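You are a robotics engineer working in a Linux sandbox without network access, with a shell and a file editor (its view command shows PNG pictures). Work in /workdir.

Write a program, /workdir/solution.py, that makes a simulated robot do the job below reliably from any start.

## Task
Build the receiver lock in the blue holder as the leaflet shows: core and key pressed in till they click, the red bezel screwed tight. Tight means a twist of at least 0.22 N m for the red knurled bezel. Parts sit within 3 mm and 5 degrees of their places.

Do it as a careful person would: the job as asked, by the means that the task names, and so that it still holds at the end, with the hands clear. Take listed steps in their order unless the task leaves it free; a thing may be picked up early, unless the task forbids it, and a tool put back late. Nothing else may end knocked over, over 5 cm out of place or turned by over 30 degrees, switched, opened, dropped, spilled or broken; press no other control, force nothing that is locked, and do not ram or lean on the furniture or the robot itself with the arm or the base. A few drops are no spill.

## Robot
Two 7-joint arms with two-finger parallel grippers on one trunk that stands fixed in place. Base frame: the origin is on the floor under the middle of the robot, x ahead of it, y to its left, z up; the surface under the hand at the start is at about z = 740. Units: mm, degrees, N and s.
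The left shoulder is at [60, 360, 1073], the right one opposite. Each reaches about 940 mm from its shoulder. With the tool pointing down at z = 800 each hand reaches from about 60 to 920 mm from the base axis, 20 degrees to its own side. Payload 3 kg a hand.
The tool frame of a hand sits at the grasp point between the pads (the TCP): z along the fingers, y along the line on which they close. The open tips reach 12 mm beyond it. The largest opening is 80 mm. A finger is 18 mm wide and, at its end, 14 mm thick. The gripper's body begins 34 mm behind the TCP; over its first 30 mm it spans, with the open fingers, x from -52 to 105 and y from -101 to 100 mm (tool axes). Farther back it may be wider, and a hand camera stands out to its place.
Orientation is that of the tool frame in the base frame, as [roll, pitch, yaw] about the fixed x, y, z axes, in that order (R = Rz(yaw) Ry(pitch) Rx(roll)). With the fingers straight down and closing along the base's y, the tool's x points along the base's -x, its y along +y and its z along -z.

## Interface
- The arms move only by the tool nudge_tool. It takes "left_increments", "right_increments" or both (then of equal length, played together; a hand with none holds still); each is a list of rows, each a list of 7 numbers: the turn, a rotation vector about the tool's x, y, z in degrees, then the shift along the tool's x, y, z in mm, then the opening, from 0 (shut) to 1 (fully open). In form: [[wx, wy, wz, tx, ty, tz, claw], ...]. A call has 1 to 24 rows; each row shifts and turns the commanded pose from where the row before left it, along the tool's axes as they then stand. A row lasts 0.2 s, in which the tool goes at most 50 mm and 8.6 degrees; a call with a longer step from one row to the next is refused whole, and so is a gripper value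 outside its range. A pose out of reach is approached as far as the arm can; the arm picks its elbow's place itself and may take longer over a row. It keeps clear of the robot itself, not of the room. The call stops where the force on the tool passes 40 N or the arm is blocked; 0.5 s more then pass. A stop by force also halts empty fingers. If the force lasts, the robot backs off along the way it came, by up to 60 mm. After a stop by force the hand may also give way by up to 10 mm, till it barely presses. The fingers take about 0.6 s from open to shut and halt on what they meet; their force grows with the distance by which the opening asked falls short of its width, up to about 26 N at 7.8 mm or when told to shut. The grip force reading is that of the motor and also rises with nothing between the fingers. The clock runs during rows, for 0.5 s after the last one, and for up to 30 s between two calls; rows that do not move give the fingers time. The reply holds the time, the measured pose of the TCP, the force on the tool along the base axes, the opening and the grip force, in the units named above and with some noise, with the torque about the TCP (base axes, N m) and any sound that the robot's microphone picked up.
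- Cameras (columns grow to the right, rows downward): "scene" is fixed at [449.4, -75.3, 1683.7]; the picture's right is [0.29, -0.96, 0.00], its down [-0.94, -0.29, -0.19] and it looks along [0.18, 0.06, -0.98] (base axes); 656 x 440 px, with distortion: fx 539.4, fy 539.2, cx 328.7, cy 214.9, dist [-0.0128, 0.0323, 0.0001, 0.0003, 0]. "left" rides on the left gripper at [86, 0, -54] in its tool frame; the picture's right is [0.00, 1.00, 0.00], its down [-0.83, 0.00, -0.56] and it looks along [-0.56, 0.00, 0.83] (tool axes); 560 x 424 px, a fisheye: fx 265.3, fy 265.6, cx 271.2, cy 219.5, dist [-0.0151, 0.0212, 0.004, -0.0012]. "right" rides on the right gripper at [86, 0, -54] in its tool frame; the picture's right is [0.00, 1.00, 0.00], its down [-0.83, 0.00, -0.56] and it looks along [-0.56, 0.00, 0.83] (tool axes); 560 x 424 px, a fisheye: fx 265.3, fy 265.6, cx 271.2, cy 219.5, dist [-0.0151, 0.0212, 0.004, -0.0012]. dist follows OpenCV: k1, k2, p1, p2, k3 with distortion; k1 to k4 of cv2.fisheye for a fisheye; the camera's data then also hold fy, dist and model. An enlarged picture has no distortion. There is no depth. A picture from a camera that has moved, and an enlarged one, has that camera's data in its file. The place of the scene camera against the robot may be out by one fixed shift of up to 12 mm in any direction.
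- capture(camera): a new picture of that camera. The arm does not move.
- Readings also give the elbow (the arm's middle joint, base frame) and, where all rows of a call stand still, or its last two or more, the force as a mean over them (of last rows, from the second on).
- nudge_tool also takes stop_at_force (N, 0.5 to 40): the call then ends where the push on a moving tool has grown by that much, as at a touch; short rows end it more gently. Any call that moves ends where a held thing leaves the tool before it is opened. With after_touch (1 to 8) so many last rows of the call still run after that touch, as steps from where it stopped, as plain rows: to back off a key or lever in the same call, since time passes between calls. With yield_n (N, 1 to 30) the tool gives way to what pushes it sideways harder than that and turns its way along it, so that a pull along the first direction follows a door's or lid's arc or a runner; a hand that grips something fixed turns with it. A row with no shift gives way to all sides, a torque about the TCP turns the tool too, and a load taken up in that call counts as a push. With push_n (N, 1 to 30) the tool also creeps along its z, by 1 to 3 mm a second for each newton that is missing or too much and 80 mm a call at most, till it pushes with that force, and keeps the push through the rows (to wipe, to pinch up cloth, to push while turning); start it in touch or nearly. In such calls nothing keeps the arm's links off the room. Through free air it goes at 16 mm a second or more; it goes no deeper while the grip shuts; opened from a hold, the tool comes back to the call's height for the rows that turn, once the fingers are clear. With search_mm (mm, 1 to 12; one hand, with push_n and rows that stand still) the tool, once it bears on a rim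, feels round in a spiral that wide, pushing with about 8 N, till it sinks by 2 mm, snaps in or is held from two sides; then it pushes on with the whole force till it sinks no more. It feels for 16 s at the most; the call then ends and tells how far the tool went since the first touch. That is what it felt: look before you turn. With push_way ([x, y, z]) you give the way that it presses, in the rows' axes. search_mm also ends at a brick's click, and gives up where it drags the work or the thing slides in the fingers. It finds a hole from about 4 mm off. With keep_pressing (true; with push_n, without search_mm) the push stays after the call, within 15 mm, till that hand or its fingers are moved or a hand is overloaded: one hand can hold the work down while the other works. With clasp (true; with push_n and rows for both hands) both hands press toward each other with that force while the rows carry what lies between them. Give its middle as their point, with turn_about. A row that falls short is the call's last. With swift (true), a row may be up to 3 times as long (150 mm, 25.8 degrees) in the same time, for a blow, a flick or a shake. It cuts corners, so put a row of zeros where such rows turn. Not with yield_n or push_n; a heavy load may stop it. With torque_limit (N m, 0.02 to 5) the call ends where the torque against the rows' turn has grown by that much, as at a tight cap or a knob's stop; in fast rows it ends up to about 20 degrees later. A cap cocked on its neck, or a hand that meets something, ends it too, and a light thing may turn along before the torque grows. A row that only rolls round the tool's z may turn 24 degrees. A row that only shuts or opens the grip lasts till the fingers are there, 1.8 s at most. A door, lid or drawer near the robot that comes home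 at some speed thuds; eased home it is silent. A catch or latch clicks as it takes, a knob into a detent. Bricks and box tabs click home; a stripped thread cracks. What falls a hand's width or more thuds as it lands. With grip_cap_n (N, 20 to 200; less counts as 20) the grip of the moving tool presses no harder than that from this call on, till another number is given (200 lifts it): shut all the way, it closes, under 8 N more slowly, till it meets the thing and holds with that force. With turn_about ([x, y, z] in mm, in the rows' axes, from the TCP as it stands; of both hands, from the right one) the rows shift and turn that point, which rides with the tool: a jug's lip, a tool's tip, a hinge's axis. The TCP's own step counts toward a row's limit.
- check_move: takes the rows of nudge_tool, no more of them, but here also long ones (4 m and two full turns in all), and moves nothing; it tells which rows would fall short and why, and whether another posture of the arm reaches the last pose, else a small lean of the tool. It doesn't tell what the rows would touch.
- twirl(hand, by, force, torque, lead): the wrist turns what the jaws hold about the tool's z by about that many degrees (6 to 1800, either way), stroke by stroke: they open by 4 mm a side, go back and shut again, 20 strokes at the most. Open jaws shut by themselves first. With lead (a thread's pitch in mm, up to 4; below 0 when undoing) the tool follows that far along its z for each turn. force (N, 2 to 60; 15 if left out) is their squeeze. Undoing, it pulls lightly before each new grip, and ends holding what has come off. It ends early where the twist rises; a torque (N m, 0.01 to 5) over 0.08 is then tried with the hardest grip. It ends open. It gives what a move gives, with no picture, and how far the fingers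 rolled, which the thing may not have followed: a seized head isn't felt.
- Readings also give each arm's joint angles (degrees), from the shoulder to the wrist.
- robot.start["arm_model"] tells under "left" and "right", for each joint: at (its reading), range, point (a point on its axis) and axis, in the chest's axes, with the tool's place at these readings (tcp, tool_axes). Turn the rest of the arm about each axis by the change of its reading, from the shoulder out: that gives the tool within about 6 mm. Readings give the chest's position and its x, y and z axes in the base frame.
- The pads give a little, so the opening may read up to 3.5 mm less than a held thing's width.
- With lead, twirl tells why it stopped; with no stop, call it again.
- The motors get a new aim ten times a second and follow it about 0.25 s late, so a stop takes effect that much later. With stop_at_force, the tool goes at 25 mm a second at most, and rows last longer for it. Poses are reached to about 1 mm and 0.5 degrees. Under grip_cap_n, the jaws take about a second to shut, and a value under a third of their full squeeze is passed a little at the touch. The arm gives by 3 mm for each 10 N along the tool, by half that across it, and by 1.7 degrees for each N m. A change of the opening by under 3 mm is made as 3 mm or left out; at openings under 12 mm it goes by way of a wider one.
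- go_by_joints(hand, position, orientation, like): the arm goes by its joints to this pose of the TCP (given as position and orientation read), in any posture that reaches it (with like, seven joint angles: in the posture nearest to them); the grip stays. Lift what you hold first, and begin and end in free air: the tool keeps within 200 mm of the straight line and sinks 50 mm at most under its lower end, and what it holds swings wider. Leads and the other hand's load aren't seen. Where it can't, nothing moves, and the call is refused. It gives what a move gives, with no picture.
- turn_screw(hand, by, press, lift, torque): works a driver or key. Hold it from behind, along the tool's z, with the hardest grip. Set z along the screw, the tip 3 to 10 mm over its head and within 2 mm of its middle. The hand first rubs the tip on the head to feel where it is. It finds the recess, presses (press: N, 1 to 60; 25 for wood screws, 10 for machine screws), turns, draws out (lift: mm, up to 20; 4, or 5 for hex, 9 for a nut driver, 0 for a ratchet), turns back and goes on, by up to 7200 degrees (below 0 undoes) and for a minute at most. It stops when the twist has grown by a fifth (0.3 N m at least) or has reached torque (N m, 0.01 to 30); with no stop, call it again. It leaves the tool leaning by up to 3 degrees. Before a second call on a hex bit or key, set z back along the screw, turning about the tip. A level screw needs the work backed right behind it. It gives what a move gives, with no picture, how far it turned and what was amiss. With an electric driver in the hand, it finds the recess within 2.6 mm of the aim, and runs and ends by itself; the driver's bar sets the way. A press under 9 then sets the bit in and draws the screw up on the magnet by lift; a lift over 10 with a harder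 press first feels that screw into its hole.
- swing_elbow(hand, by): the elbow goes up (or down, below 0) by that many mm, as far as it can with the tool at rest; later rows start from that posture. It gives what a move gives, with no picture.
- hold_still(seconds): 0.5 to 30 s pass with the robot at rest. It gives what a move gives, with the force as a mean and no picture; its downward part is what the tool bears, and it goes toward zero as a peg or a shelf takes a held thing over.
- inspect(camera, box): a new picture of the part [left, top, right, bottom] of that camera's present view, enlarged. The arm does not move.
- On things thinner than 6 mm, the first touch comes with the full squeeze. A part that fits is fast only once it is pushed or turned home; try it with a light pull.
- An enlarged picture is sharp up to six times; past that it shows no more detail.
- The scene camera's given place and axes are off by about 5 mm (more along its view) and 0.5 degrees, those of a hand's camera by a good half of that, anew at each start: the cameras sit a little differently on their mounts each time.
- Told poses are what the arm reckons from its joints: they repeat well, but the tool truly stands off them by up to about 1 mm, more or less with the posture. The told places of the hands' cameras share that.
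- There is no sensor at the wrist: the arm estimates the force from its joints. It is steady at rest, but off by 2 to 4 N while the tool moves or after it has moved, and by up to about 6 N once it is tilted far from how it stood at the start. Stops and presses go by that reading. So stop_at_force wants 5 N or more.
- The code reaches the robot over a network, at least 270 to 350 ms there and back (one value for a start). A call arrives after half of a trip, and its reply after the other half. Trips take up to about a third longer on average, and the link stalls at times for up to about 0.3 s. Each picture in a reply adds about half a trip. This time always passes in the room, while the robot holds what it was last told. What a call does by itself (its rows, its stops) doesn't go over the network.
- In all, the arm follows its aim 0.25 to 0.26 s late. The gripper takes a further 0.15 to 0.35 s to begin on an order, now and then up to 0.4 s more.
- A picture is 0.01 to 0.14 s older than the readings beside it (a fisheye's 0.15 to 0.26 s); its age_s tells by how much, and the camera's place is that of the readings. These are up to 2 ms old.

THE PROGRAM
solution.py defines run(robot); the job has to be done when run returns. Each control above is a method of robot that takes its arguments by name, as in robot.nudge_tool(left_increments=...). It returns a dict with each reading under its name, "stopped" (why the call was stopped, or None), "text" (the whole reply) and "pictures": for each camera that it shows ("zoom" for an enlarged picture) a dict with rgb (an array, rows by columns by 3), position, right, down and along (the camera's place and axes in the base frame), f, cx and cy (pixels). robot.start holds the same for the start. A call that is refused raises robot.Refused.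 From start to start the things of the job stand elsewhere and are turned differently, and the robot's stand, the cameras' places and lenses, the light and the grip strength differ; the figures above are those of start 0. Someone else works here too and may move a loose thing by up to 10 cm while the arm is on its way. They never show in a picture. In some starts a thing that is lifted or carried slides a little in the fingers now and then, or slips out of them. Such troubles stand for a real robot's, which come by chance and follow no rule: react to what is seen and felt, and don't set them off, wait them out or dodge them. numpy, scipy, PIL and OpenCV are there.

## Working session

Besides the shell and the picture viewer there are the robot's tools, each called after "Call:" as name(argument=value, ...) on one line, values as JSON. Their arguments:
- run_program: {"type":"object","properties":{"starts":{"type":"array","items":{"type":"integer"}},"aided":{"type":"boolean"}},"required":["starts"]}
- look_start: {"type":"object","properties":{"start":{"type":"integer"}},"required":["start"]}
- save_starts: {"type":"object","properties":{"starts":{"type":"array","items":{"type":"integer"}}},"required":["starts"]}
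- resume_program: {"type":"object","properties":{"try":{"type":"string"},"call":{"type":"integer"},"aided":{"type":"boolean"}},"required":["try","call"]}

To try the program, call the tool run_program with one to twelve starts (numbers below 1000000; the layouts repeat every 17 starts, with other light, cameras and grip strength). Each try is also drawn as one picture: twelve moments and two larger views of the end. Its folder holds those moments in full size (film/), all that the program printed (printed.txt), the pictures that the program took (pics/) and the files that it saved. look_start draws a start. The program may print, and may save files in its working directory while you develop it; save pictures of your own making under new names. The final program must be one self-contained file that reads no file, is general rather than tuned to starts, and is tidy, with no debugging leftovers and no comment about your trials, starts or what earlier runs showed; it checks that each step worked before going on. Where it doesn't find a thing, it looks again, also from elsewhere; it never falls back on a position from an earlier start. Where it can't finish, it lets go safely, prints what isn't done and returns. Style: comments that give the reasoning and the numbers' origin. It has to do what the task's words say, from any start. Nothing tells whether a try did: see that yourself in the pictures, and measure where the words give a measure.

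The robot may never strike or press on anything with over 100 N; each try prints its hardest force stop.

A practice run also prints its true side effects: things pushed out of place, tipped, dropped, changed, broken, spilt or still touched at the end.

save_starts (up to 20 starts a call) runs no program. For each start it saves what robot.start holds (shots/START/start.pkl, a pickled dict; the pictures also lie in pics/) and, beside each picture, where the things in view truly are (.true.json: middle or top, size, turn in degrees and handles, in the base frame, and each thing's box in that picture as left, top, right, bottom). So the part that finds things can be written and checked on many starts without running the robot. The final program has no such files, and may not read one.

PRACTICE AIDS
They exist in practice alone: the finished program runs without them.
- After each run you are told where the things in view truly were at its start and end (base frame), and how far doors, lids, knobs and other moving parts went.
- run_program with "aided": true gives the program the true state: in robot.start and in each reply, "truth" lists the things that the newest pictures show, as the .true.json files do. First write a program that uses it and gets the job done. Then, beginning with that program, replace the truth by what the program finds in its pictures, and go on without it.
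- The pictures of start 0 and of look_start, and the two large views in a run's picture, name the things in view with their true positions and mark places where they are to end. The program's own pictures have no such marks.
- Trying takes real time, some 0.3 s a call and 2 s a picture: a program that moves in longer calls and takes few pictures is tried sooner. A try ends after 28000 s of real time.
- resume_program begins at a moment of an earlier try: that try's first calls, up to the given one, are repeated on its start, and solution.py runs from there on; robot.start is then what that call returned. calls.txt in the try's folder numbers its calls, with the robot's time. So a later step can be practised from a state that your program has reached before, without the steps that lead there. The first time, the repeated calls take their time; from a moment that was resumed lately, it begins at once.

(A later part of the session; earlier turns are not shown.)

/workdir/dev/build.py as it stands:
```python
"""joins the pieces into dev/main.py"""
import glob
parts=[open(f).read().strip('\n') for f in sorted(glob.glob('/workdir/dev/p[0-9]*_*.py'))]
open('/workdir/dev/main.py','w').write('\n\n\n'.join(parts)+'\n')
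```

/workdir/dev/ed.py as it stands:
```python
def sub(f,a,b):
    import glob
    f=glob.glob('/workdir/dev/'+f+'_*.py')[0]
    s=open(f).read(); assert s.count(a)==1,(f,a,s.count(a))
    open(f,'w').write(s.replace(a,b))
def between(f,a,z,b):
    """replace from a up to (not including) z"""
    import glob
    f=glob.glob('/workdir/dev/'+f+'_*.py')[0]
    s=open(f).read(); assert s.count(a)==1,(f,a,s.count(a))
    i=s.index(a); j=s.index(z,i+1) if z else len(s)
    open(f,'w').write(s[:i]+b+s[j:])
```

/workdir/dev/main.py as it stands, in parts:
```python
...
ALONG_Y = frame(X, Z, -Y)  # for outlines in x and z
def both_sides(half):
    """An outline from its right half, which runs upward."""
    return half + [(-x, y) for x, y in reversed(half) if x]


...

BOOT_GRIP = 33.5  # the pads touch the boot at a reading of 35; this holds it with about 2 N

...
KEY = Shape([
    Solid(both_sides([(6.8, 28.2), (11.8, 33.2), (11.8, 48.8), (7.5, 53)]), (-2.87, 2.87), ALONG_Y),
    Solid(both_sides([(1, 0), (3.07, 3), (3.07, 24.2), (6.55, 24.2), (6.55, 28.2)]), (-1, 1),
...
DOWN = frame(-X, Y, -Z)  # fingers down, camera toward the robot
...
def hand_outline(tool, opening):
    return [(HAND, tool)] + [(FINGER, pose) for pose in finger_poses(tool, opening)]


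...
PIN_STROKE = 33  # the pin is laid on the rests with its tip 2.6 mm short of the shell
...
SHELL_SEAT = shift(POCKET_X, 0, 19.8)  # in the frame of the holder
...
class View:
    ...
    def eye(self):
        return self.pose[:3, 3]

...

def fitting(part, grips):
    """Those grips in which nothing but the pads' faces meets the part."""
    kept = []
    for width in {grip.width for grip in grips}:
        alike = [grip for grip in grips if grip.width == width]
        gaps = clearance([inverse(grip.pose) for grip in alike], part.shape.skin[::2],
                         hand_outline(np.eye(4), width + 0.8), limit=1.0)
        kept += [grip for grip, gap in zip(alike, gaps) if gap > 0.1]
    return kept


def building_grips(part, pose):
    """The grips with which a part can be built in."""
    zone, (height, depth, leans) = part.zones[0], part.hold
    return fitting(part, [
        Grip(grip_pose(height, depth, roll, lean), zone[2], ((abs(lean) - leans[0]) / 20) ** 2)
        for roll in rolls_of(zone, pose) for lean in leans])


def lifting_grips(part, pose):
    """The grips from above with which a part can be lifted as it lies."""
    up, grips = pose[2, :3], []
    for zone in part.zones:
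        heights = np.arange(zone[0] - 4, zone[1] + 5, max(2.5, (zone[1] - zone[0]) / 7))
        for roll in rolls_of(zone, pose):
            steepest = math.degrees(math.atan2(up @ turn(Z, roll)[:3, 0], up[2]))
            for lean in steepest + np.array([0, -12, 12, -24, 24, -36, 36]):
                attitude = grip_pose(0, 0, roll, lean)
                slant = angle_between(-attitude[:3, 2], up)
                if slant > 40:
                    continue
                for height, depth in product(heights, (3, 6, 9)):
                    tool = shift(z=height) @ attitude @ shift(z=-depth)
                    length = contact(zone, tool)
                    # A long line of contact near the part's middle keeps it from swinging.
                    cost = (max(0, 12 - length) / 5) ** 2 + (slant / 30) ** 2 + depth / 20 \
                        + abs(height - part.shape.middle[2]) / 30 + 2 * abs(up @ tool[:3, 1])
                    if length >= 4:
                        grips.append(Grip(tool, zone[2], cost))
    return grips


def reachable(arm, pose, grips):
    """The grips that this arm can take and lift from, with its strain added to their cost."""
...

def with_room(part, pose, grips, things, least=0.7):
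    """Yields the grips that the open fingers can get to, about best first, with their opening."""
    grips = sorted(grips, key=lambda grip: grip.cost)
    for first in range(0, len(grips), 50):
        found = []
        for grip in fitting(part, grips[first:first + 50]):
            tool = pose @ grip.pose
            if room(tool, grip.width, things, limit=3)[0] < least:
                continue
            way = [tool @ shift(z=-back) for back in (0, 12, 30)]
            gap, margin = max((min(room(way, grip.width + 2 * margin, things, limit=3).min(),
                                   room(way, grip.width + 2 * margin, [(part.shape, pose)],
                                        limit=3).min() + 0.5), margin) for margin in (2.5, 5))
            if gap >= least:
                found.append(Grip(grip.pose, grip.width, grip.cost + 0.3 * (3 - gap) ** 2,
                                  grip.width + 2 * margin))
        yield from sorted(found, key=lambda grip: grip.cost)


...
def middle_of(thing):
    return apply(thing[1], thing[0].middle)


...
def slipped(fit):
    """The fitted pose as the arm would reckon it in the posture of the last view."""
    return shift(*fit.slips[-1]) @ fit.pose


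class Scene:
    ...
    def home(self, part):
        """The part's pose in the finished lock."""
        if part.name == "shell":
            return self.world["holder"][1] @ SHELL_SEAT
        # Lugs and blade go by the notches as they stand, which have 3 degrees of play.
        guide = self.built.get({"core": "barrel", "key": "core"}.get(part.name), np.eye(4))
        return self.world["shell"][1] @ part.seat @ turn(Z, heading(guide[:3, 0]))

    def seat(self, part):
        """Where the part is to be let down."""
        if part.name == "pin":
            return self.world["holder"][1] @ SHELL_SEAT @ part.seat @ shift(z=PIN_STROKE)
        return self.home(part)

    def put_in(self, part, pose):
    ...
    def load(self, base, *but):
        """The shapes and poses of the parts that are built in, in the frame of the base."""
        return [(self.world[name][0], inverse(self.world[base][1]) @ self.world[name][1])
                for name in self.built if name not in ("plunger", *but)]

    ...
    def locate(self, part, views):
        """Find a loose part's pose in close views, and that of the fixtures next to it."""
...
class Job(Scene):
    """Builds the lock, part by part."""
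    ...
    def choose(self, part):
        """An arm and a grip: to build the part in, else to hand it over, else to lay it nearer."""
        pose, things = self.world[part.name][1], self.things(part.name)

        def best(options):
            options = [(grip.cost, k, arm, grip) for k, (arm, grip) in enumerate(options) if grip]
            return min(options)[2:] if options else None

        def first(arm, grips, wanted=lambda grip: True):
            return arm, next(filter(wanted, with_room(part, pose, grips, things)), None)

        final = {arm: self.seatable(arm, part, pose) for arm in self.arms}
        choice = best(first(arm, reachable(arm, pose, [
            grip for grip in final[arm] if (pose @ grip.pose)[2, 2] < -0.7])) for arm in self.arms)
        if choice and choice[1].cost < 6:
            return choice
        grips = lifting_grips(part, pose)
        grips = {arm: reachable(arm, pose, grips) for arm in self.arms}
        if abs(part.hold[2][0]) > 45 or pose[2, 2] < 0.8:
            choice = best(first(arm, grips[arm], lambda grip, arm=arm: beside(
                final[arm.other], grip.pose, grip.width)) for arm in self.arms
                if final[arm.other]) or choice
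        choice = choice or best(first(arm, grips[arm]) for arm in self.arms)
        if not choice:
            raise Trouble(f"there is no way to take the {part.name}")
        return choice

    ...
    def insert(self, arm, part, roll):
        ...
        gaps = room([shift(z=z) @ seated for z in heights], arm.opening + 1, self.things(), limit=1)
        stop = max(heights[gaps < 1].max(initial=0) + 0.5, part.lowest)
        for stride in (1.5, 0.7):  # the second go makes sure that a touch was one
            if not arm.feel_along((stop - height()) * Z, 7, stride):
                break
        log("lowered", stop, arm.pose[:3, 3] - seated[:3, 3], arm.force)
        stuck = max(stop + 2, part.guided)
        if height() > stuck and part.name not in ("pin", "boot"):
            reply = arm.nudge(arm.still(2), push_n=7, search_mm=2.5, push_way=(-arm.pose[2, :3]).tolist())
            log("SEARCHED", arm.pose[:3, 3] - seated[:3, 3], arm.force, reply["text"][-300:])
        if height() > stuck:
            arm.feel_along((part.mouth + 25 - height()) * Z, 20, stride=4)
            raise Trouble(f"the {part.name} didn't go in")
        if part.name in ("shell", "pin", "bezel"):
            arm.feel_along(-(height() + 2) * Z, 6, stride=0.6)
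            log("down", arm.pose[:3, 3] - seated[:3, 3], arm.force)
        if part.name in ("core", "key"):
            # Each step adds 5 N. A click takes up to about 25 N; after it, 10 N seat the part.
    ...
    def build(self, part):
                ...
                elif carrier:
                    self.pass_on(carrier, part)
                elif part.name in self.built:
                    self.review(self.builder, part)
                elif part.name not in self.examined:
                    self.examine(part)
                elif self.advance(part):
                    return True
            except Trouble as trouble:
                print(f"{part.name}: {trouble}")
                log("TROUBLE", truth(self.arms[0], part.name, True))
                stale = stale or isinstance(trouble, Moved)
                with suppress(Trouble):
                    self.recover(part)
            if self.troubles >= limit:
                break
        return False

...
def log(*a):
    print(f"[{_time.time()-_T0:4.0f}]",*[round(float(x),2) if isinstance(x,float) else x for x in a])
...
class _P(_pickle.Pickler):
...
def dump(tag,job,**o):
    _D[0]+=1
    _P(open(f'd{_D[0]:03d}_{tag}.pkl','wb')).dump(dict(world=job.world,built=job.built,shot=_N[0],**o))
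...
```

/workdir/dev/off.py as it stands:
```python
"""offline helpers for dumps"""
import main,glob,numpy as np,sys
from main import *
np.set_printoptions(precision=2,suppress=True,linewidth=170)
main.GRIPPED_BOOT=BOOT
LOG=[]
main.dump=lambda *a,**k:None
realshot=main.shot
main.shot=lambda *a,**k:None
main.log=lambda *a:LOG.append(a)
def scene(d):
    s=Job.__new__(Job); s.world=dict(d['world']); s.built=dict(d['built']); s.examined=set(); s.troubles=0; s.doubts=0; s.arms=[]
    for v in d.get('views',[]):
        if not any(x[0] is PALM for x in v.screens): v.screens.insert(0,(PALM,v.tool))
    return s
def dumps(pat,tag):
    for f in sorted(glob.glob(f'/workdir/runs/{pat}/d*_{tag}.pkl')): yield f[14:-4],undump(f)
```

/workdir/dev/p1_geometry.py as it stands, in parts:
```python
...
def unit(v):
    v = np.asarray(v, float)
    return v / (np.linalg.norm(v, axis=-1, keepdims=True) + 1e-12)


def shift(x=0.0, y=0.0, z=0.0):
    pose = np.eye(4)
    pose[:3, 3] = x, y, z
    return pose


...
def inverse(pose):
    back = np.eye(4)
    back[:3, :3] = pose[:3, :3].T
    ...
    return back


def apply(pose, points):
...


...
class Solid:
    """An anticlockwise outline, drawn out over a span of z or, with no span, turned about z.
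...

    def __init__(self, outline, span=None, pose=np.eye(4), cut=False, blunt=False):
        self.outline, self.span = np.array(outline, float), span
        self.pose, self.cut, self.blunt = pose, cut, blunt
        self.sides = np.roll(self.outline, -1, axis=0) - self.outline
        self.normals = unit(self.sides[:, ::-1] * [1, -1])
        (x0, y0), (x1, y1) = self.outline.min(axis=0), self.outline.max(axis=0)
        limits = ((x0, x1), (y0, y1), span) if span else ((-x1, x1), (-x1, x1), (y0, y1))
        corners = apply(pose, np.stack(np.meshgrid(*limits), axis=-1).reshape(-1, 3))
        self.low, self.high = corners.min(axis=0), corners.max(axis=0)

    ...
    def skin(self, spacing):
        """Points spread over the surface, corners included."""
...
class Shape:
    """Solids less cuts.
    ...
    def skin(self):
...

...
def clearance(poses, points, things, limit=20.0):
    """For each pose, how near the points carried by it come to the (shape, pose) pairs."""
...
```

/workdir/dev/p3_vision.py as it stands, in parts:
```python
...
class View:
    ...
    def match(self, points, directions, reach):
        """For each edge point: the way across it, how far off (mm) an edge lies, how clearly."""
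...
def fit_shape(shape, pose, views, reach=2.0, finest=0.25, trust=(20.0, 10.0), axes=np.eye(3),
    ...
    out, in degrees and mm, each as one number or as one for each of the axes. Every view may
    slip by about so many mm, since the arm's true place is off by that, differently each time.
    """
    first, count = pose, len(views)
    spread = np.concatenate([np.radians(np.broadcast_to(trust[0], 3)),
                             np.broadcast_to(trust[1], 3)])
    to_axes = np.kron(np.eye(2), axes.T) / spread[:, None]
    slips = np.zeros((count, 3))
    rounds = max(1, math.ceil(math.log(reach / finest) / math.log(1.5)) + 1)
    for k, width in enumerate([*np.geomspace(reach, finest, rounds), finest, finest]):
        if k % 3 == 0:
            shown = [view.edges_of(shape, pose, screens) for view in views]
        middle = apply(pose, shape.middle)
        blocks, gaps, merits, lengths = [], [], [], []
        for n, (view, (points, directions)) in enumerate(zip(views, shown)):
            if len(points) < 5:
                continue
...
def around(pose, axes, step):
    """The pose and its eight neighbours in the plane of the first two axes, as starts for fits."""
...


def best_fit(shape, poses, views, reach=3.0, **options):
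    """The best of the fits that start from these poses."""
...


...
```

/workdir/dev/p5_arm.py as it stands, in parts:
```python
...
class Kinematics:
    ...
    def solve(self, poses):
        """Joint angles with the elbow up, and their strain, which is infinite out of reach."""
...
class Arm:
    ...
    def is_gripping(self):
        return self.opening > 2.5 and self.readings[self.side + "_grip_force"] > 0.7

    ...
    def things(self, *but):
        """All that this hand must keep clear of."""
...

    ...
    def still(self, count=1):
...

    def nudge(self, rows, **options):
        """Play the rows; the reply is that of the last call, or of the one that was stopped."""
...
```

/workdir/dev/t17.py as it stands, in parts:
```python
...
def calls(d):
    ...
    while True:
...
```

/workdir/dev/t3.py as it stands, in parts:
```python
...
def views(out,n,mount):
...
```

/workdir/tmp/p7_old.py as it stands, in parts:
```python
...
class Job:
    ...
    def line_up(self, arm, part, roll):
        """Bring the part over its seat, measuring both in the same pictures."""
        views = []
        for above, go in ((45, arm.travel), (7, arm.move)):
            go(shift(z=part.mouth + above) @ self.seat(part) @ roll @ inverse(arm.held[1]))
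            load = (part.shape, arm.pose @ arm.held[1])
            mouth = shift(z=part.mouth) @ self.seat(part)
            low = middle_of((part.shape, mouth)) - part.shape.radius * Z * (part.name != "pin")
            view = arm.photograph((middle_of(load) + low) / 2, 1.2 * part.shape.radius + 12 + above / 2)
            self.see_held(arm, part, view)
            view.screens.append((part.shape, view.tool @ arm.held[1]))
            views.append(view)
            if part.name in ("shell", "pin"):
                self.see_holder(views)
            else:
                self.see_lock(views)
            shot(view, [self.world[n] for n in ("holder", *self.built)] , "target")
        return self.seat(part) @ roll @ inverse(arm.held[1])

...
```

View /tmp/m.png

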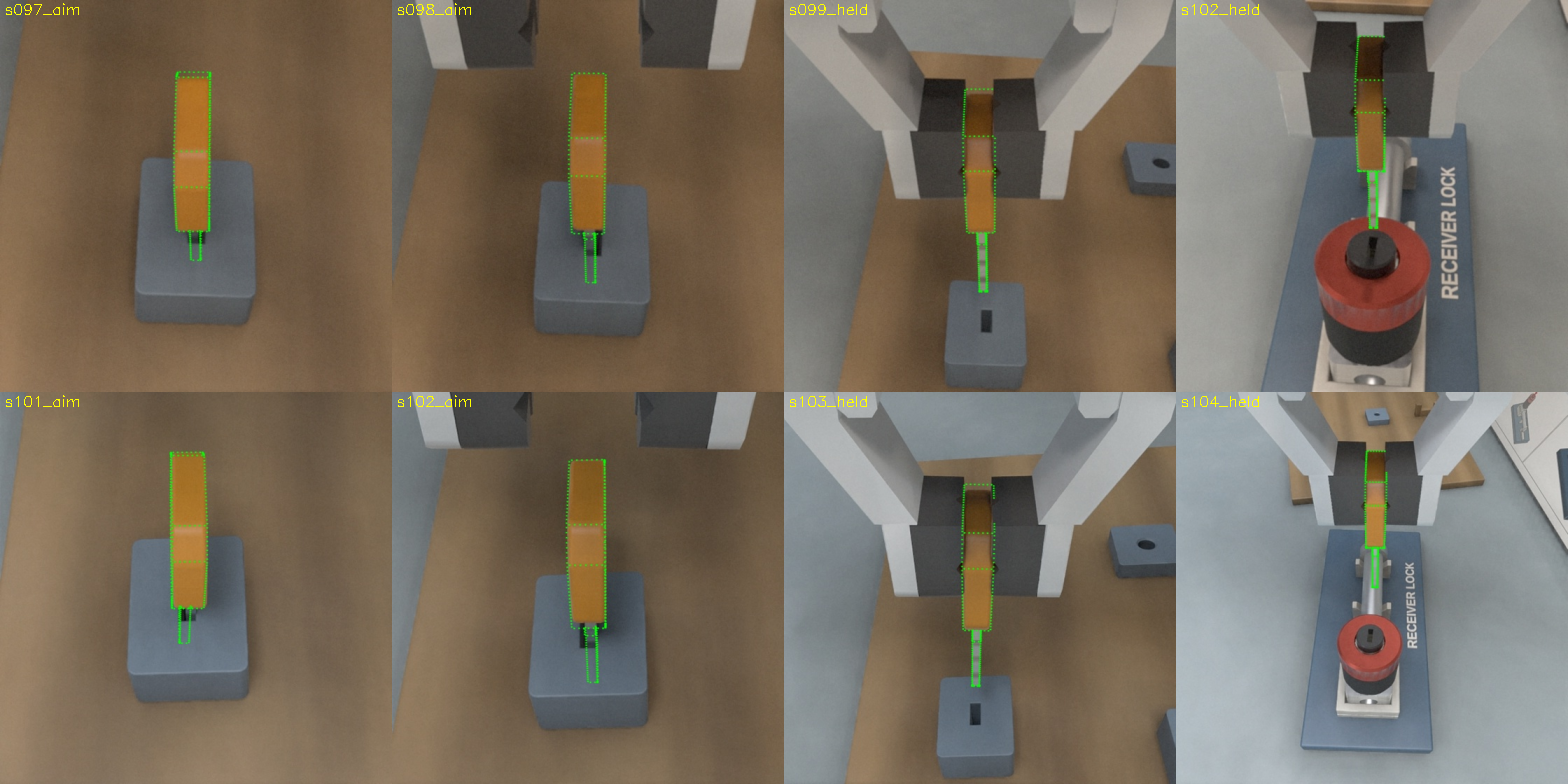

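```bash
cd /workdir; cat > dev/t26.py <<'E'
from off import *
from t17 import calls
import re
def key(t=2.87,w=11.8,a=28.2,b=33.2,c=48.8,top=53,wt=7.5,wb=6.8,bt=1):
    return Shape([
    Solid(both_sides([(wb, a), (w, b), (w, c), (wt, top)]), (-t, t), ALONG_Y),
    Solid(both_sides([(1, 0), (3.07, 3), (3.07, 24.2), (6.55, 24.2), (6.55, a)]), (-bt, bt),
          ALONG_Y)], period=180)
data=[]
for run in sorted(glob.glob('/workdir/runs/02[012]_start*')):
    try: txt=open(run+'/out.txt').read()
    except OSError: continue
    if '===== key' not in txt: continue
    L=calls(run)
    C={int(a):int(b) for a,b in re.findall(r's(\d+)_\w+ c(\d+)',txt)}
    for tag in ('aim','held'):
      for f,d in dumps(run.split('/')[-1],tag):
        part=d['part']
        if part.name!='key': continue
        c=C.get(d['shot']+1)
        if not c: continue
        T=[t for t in L[c][2].get('truth',[]) if t['name'].endswith(part.name)]
        if not T: continue
        v=d['views'][-1]
        pose=v.tool@d['old'] if tag=='held' else d['world'][part.name][1]
        pose=shift(*(T[0]['centre']-apply(pose,part.shape.middle)))@pose
        data.append((f,tag,v,pose,[x for n,x in d['world'].items() if n in('board',)]))
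main._P(open('/tmp/keydata.pkl','wb')).dump(data)
print(len(data))
for t in (2.87,2.95,3.0,3.05):
    K=key(t); E={'aim':[],'held':[]}
    for f,tag,v,pose,scr in data:
        fit=best_fit(K,around(pose,v.pose,1),[v],2,trust=(3,2.5),slip=0.05,screens=scr)
        e=apply(fit.pose,K.middle)-apply(pose,K.middle); s=unit(apply(pose,K.middle)-v.eye)
        E[tag].append((e@s,fit.share))
    print(t,*[(k,np.mean(e,0),np.std(e,0)) for k,e in E.items()])
E
python3 dev/t26.py
```

```text
60
2.87 ('aim', array([-2. ,  0.7]), array([1.5, 0.1])) ('held', array([-1.2,  0.6]), array([0.6, 0.1]))
2.95 ('aim', array([-0.5,  0.7]), array([1.3, 0. ])) ('held', array([-1. ,  0.6]), array([0.6, 0.1]))
3.0 ('aim', array([0.3, 0.7]), array([1.4, 0. ])) ('held', array([-1. ,  0.6]), array([0.6, 0.1]))
3.05 ('aim', array([1. , 0.7]), array([1.3, 0. ])) ('held', array([-0.7,  0.6]), array([0.8, 0.1]))
```

```bash
cd /workdir/dev; python3 - <<'E'
from ed import *
sub('p2',"(-2.87, 2.87), ALONG_Y","(-2.98, 2.98), ALONG_Y")
E
python3 build.py; cat > t27.py <<'E'
from off import *
from t17 import calls
import re,collections
R=collections.defaultdict(list)
for run in sorted(glob.glob('/workdir/runs/022_start*')):
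    txt=open(run+'/out.txt').read()
    L=calls(run)
    C={int(a):int(b) for a,b in re.findall(r's(\d+)_\w+ c(\d+)',txt)}
    prior=None
    for f,d in dumps(run.split('/')[-1],'aim'):
        part=d['part']; c=C.get(d['shot']+1)
        if not c: continue
        T=[t for t in L[c][2].get('truth',[]) if t['name'].endswith(part.name)]
        if not T: continue
        if len(d['views'])==1: prior={z:d['world'][part.name][1] for z in (2.5,0.6,0.3)}; first=prior[2.5]
        if prior is None or T[0]['centre'][2]>800: continue
        for z in prior:
            s=scene(d); pose=prior[z]; views=d['views']
            fit=best_fit(part.shape,around(pose,views[-1].pose,2.5),views,2,trust=(3,(2.5,2.5,z)),slip=0.2,screens=s.things('table',part.name))
            prior[z]=slipped(fit)
            if len(views)==2: R[part.name,z].append(views[-1].tool[:3,:3].T@(apply(prior[z],part.shape.middle)-T[0]['centre']))
        if len(views)==2: R[part.name,9].append(views[-1].tool[:3,:3].T@(apply(first,part.shape.middle)-T[0]['centre']))
for k in sorted(R): print(k,len(R[k]),np.median(R[k],0),np.std(R[k],0))
E
time python3 t27.py
```

```text
('barrel', 0.3) 10 [-0.3 -0.2 -0.2] [0.6 0.6 0.3]
('barrel', 0.6) 10 [-0.3 -0.2 -0.1] [0.6 0.6 0.4]
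('barrel', 2.5) 10 [-0.3 -0.2 -0.1] [0.6 0.6 0.4]
('barrel', 9) 10 [-0.   0.4 -0.1] [0.5 0.6 0.3]
('bezel', 0.3) 11 [-0.4  0.2 -1.1] [20.8 14.7  0.3]
('bezel', 0.6) 11 [-0.3  0.2 -1.1] [20.8 14.7  0.3]
('bezel', 2.5) 11 [-0.4  0.2 -1.1] [20.8 14.7  0.3]
('bezel', 9) 11 [ 0.3  0.1 -1. ] [20.9 15.   0.6]
('boot', 0.3) 12 [-0.5  0.3 -0.2] [0.6 0.5 0.5]
('boot', 0.6) 12 [-0.6  0.3 -0.2] [0.6 0.5 0.5]
('boot', 2.5) 12 [-0.6  0.3 -0.2] [0.6 0.5 0.5]
('boot', 9) 12 [-0.  -0.  -0.3] [0.4 0.6 0.4]
('core', 0.3) 14 [-0.2  0.2 -0.9] [21.2  3.5  0.5]
('core', 0.6) 14 [-0.3  0.2 -0.9] [21.2  3.5  0.5]
('core', 2.5) 14 [-0.3  0.2 -1. ] [21.2  3.5  0.5]
('core', 9) 14 [ 0.1  0.  -0.8] [21.3  3.6  0.5]
('key', 0.3) 8 [-0.2 -0.2 -0.3] [0.9 0.6 1.1]
('key', 0.6) 8 [-0.4 -0.2  0. ] [1.  0.6 1. ]
('key', 2.5) 8 [ 0.2 -0.2 -0.7] [1.  0.6 1.1]
('key', 9) 8 [-0.2 -0.   0. ] [0.5 0.3 0.8]
('pin', 0.3) 13 [-0.   0.  -0.4] [1.  0.8 0.8]
('pin', 0.6) 13 [-0.   0.1 -0.4] [1.1 0.8 0.8]
('pin', 2.5) 13 [-0.   0.1 -0.4] [1.1 0.8 0.8]
('pin', 9) 13 [ 0.1  0.1 -0.4] [0.8 0.8 0.8]
('plunger', 0.3) 13 [-0.1 -0.1 -0.4] [0.6 0.6 0.3]
('plunger', 0.6) 13 [-0.  -0.1 -0.5] [0.6 0.6 0.5]
('plunger', 2.5) 13 [-0.1 -0.1 -0.4] [0.6 0.6 0.5]
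('plunger', 9) 13 [-0.2 -0.2 -0.4] [0.6 0.6 0.4]
('shell', 0.3) 12 [ 0.2  0.  -0.9] [1.  0.7 0.7]
('shell', 0.6) 12 [ 0.2  0.  -0.8] [1.  0.7 0.7]
('shell', 2.5) 12 [ 0.2  0.  -0.8] [1.  0.7 0.7]
('shell', 9) 12 [ 0.3  0.1 -1.1] [0.8 0.6 1. ]
real	2m33.210s
user	2m32.684s
sys	0m1.192s
```

```bash
cd /workdir/dev; cat t17.py | head -20; cat > t28.py <<'E'
from t17 import calls
import glob,numpy as np
E=[];B=[]
for run in sorted(glob.glob('/workdir/runs/022_start*')):
    L=calls(run); b=[]
    for n,k,o in L:
        if not isinstance(o,dict): continue
        for s in('left','right'):
            if s+'_opening' not in o: continue
            op,g=o[s+'_opening'],o[s+'_grip_force']
            if 32.5<op<34.6 and g>0: b.append((op,g))
            if op>38: E.append(g)
    if b: print(run[-11:],np.percentile(b,[0,10,50,100],axis=0).round(1).tolist())
print(np.percentile(E,[50,90,99,100]))
E
python3 t28.py; grep -n -B12 -A3 "no way to take" ../runs/022_start15/out.txt | cut -c1-180 | grep -v '    s' | head -50
```

```text
import sys,glob,pickle,numpy as np
np.set_printoptions(precision=1,suppress=True,linewidth=200)
def calls(d):
    f=open(d+'/log.pkl','rb');out=[]
    while True:
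        try: n,k,o=pickle.load(f)
        except EOFError: return out
        if isinstance(o,dict): o.pop('pictures',None)
        out.append((n,k,o))
if __name__=='__main__':
  for d in sys.argv[1:]:
    L=calls('/workdir/runs/'+d)
    for i,(n,k,o) in enumerate(L):
        if isinstance(o,dict) and 'left the tool' in str(o.get('stopped')):
            side='left' if 'left hand' in o['stopped'] else 'right'
            print(d,i)
            for n,k,o in L[i-3:i+1]:
                if not isinstance(o,dict) or "time_s" not in o: continue
                r=k.get(side+'_increments')
                print('   ',n[:6],o['time_s'],np.array(o[side+'_position']),o[side+'_opening'],o[side+'_grip_force'],np.array(o[side+'_wrist_force']),(len(r),np.array(r[0][:6])) if r else '',str(o['stopped'])[:18])
022_start10 [[33.9, 1.2], [34.0, 1.6], [34.2, 2.8], [34.5, 28.4]]
022_start11 [[33.5, 0.7], [33.9, 1.1], [34.3, 42.7], [34.3, 43.1]]
022_start13 [[33.8, 1.2], [33.8, 1.2], [33.9, 1.6], [34.0, 2.1]]
022_start15 [[32.8, 2.3], [32.8, 2.6], [32.8, 2.8], [32.8, 3.2]]
/022_start2 [[33.8, 0.9], [33.8, 1.1], [33.8, 1.5], [33.9, 1.9]]
/022_start3 [[33.8, 1.3], [33.8, 1.4], [34.4, 35.7], [34.5, 36.6]]
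/022_start6 [[32.8, 4.4], [32.8, 4.4], [32.8, 4.4], [32.8, 4.4]]
/022_start9 [[33.2, 0.9], [33.2, 1.0], [33.2, 1.3], [33.2, 2.1]]
[0.1 0.1 0.2 0.3]
262-[ 679] advance [-0.26  0.12 -0.18] 0.29
263-[ 679] ===== core 427.8
264-[ 679] SAVED core calls 233
265-[ 681] swung right 432.2 0.51 [ 0.13  0.01  0.01  0.07 -0.13  0.03  0.23]
266-[ 684] swung left 436.0 0.23 [-1.11  0.05  1.23  0.   -0.92  0.19  0.74]
267-[ 688] swung left 440.4 0.49 [ 0.22  0.01 -0.28  0.03  0.4   0.04 -0.5 ]
268-[ 689] truly [([646.0, 63.0, 758.0], 87, 47.0)]
269-[ 689] near board 0.76 693.25 [-0.35 -0.56  0.46]
270-[ 691] examined core 0.57 [646.08  63.19 759.49] [-0.71 -0.7   0.04]
273-[ 691] advance [266.08   0.56 -40.03] 87.49
274:core: there is no way to take the core
275-[ 710] TROUBLE [([646.0, 63.0, 758.0], 87, 47.0)]
276-[ 714] swung left 457.4 0.4 [-0.2  -0.16  0.28  0.21 -0.48 -0.26  0.09]
277-[ 715] truly [([646.0, 63.0, 758.0], 87, 47.0)]
278-[ 715] near board 0.7 824.73 [0.42 0.29 0.15]
279-[ 717] examined core 0.52 [646.45  63.37 759.44] [-0.71 -0.7   0.05]
282-[ 717] advance [266.35   0.26 -40.16] 87.25
283:core: there is no way to take the core
284-[ 733] TROUBLE [([646.0, 63.0, 758.0], 87, 47.0)]
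285-[ 737] truly [([646.0, 63.0, 758.0], 87, 47.0)]
286-[ 737] near board 0.75 677.83 [-0.36  0.25 -0.35]
```

```bash
cd /workdir/dev; python3 - <<'E'
from ed import *
sub('p2',"BOOT_GRIP = 33.5  # the pads touch the boot at a reading of 35; this holds it with about 2 N","BOOT_GRIP = 33.3  # the pads touch the boot at a reading of 35; this holds it with about 2 N")
sub('p5','''        return self.opening > 2.5 and self.readings[self.side + "_grip_force"] > 0.7''','''        """Empty fingers read up to 0.3 N, or else they are shut."""
        return self.opening > 2.5 and self.readings[self.side + "_grip_force"] > 0.5''')
sub('p7','''        if part.name == "shell":
            return self.world["holder"][1] @ SHELL_SEAT
''','''        if part.name in ("shell", "pin"):
            return self.world["holder"][1] @ SHELL_SEAT @ part.seat
''')
sub('p7','''        if part.name == "pin":
            return self.world["holder"][1] @ SHELL_SEAT @ part.seat @ shift(z=PIN_STROKE)
        return self.home(part)
''','''        return self.home(part) @ shift(z=PIN_STROKE if part.name == "pin" else 0)
''')
between('p6','def fitting','def building_grips','''def fitting(part, grips, slack=0.0):
    """Those grips in which only the pads' faces meet the part, even if off along it by the slack."""
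    kept = []
    for width in {grip.width for grip in grips}:
        alike = [grip for grip in grips if grip.width == width]
        gaps = np.min([clearance([inverse(shift(z=z) @ grip.pose) for grip in alike],
                                 part.shape.skin[::2], hand_outline(np.eye(4), width + 0.8), 1.0)
                       for z in {-slack, slack}], axis=0)
        kept += [grip for grip, gap in zip(alike, gaps) if gap > 0.1]
    return kept


''')
sub('p6',"max(2.5, (zone[1] - zone[0]) / 7))","max(1.25, (zone[1] - zone[0]) / 8))")
sub('p6',"def with_room(part, pose, grips, things, least=0.7):","def with_room(part, pose, grips, things, slack, least=0.7):")
sub('p6',"fitting(part, grips[first:first + 50]):","fitting(part, grips[first:first + 50], slack):")
sub('p8','''        def first(arm, grips, wanted=lambda grip: True):
            return arm, next(filter(wanted, with_room(part, pose, grips, things)), None)
''','''        def first(arm, grips, wanted=lambda grip: True, slack=1.2):
            return arm, next(filter(wanted, with_room(part, pose, grips, things, slack)), None)
''')
sub('p8','''        choice = best(first(arm, reachable(arm, pose, [
            grip for grip in final[arm] if (pose @ grip.pose)[2, 2] < -0.7])) for arm in self.arms)
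''','''        steep = {arm: [grip for grip in final[arm] if (pose @ grip.pose)[2, 2] < -0.7]
                 for arm in self.arms}
        choice = best(first(arm, reachable(arm, pose, steep[arm]), slack=0) for arm in self.arms)
''')
E
python3 build.py
cat >> off.py <<'E'
def job(run,d=None):
    """a Job with arms as they stood at the start of that run, both parked"""
    import pickle,cv2
    n,k,o=pickle.load(open(f'/workdir/runs/{run}/log.pkl','rb'))
    for p in o['pictures'].values(): p['rgb']=cv2.imdecode(p['rgb'],1)
    class R: start=o; Refused=KeyError
    j=Job(R)
    for a in j.arms:
        spot=shift(440, 500 if a.side == "left" else -500, 1030) @ DOWN
        a.readings[a.side+'_position']=spot[:3,3].tolist(); a.readings[a.side+'_joint angles']=a.kinematics.solve(spot)[0][0].tolist()
    if d: j.world.clear(); j.world.update(d['world']); j.built=dict(d['built'])
    return j
E
cat > t29.py <<'E'
from off import *
import time
for f,d in dumps('022_start15','examine'):
    if d['part'].name!='core': continue
    j=job('022_start15',d); j.locate(d['part'],d['views']); t=time.time()
    print(f,LOG[-1])
    try:
        a,g=j.choose(d['part']); print(a.side,g.cost,g.opening,g.pose[:3,3],g.pose[:3,2])
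    except Trouble as e: print(e)
    print(time.time()-t,apply(inverse(j.world['board'][1]),middle_of(j.world['core'])))
E
python3 t29.py
```

```text
022_start15/d058_examine ('examined', 'core', np.float64(0.5590241164060284), array([646.08,  63.18, 759.49]), array([-0.71, -0.7 ,  0.04]))
left 4.968296132595696 20.0 [ 8.7  -2.27 34.16] [-0.97  0.25 -0.05]
8.880597829818726 [ 91.74 -19.03  19.2 ]
022_start15/d059_examine ('examined', 'core', np.float64(0.5199158437809848), array([646.45,  63.36, 759.45]), array([-0.71, -0.7 ,  0.05]))
left 4.968085846373142 20.0 [ 8.68 -2.35 34.2 ] [-0.96  0.26 -0.05]
8.572407245635986 [ 91.87 -18.94  19.09]
022_start15/d060_examine ('examined', 'core', np.float64(0.613895540842563), array([646.09,  63.79, 759.3 ]), array([-0.71, -0.7 ,  0.04]))
left 4.968459568628236 20.0 [ 8.68 -2.34 34.13] [-0.96  0.26 -0.04]
8.559232950210571 [ 91.65 -19.08  19.31]
022_start15/d064_examine ('examined', 'core', np.float64(0.5620885573449368), array([500.48,   3.84, 749.7 ]), array([-0.99,  0.03,  0.15]))
left 0.7478274510349047 22.4 [ 6.9  -5.61  8.58] [-0.77  0.62 -0.15]
0.7895009517669678 [ 152.18 -164.51   10.4 ]
```

```bash
cd /workdir/dev; python3 - <<'E'
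from ed import *
sub('p8','''            reply = arm.nudge(arm.still(2), push_n=7, search_mm=2.5, push_way=(-arm.pose[2, :3]).tolist())
            log("SEARCHED", arm.pose[:3, 3] - seated[:3, 3], arm.force, reply["text"][-300:])''',
'''            arm.nudge(arm.still(2), push_n=7, search_mm=2.5, push_way=(-arm.pose[2, :3]).tolist())
            log("SEARCHED", arm.pose[:3, 3] - seated[:3, 3], arm.force, arm.readings["text"][-300:])''')
sub('p8','''            except Trouble as trouble:
                print(f"{part.name}: {trouble}")
''','''            except (Trouble, LookupError, ValueError) as trouble:  # these too: nothing left to fit
                print(f"{part.name}: {trouble}")
                if not isinstance(trouble, Trouble): log(__import__("traceback").format_exc())
''')
E
cat > strip.py <<'E'
"""writes the self-contained program (pieces p1..p8 without the logging) to the given file"""
import glob,re,sys,ast
parts=[open(f).read().strip('\n') for f in sorted(glob.glob('/workdir/dev/p[0-8]_*.py'))]
out=[l for l in '\n\n\n'.join(parts).split('\n') if not re.match(r'\s*((if|for) .*: )?(log|shot|dump|checkpoint)\(',l)]
text='\n'.join(out)+'\n'
tree=ast.parse(text)
assert not re.search(r'\b(log|shot|dump|checkpoint|truth)\(',text.replace('np.log(','').replace('math.log(',''))
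open(sys.argv[1],'w').write(text)
print(len(out),'lines;','long:',[i+1 for i,l in enumerate(out) if len(l)>100])
# names that are stored but never read, functions never used
names=[n for n in ast.walk(tree) if isinstance(n,ast.Name)]
for f in ast.walk(tree):
    if isinstance(f,ast.FunctionDef):
        st={n.id for n in ast.walk(f) if isinstance(n,ast.Name) and isinstance(n.ctx,ast.Store)}|{a.arg for a in f.args.args}
        ld={n.id for n in ast.walk(f) if isinstance(n,ast.Name) and isinstance(n.ctx,ast.Load)}
        if u:=[s for s in st-ld if not s.startswith('_') and s!='self']: print('unused in',f.name,u)
        if len(re.findall(r'\b'+f.name+r'\b',text))<2 and f.name not in('run','__init__'): print('never used',f.name)
for n in tree.body:
    if isinstance(n,ast.Assign):
        for t in ast.walk(n.targets[0]):
            if isinstance(t,ast.Name) and len(re.findall(r'\b'+t.id+r'\b',text))<2: print('never used',t.id)
E
python3 build.py; python3 strip.py /tmp/final.py; grep -h -A1 "review" ../runs/02[012]_start*/out.txt | grep -v '   s' | head -0; for d in ../runs/02[012]_start*; do awk '/===== barrel/{f=1} /===== core/{f=0} f' $d/out.txt | grep "] review" | cut -c1-75; done
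```

```text
2209 lines; long: [394, 714, 794, 905, 920, 925, 954, 971, 997, 1063, 1153, 1342, 1373, 1440, 1547, 1702, 1767, 1772, 1774, 1808, 1812, 1933, 2010, 2062, 2113]
[ 479] review 0.7 192.92 [-0.04 -0.04 -0.59] [ 0.4  -0.04  0.03] [0.7, 0.27
[ 499] review 0.66 177.57 [ 0.56 -0.35 -0.92] [-0.07 -0.3  -0.67] [0.66, 0.
[ 647] review 0.66 183.27 [-0.51 -0.2  -0.98] [0.03 0.12 1.17] [0.67, 0.25,
[ 558] review 0.62 214.45 [-0.28  0.24 -0.25] [ 0.44  0.22 -0.55] [0.62, 0.
[ 506] review 0.63 194.21 [ 0.78  0.07 -0.53] [-0.27 -0.53 -0.45] [0.62, 0.
[ 460] review 0.63 175.13 [ 0.75  0.31 -0.8 ] [ 0.14 -0.38 -0.34] [0.61, 0.
[ 602] review 0.57 155.16 [ 0.91 -0.39 -1.16] [-0.36 -0.12 -0.36] [0.57, 0.
[ 588] review 0.66 212.09 [ 0.14  0.22 -0.43] [ 0.1   0.   -0.88] [0.66, 0.
[ 871] review 0.61 206.11 [ 0.27  0.21 -0.4 ] [-0.53 -0.03  0.42] [0.61, 0.
[ 741] review 0.63 184.66 [-0.53  0.16 -0.65] [ 0.34  0.21 -0.26] [0.62, 0.
[ 784] review 0.59 196.2 [-0.49 -0.15 -0.26] [ 0.07  0.32 -1.12] [0.59, 0.5
[ 679] review 0.6 208.69 [-0.26  0.12 -0.18] [ 0.21  0.19 -0.53] [0.61, 0.2
[ 730] review 0.58 208.23 [-0.14  0.39  0.11] [0.43 0.22 1.58] [0.58, 0.26,
[ 646] review 0.64 208.5 [ 0.09 -0.39 -0.03] [-0.74 -0.04 -0.15] [0.64, 0.2
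[ 584] review 0.63 186.61 [ 0.51 -0.17 -0.64] [-0.26 -0.15  1.13] [0.61, 0.
[ 594] review 0.55 189.81 [ 0.36 -0.19 -0.59] [-0.11 -0.1  -0.52] [0.55, 0.
```

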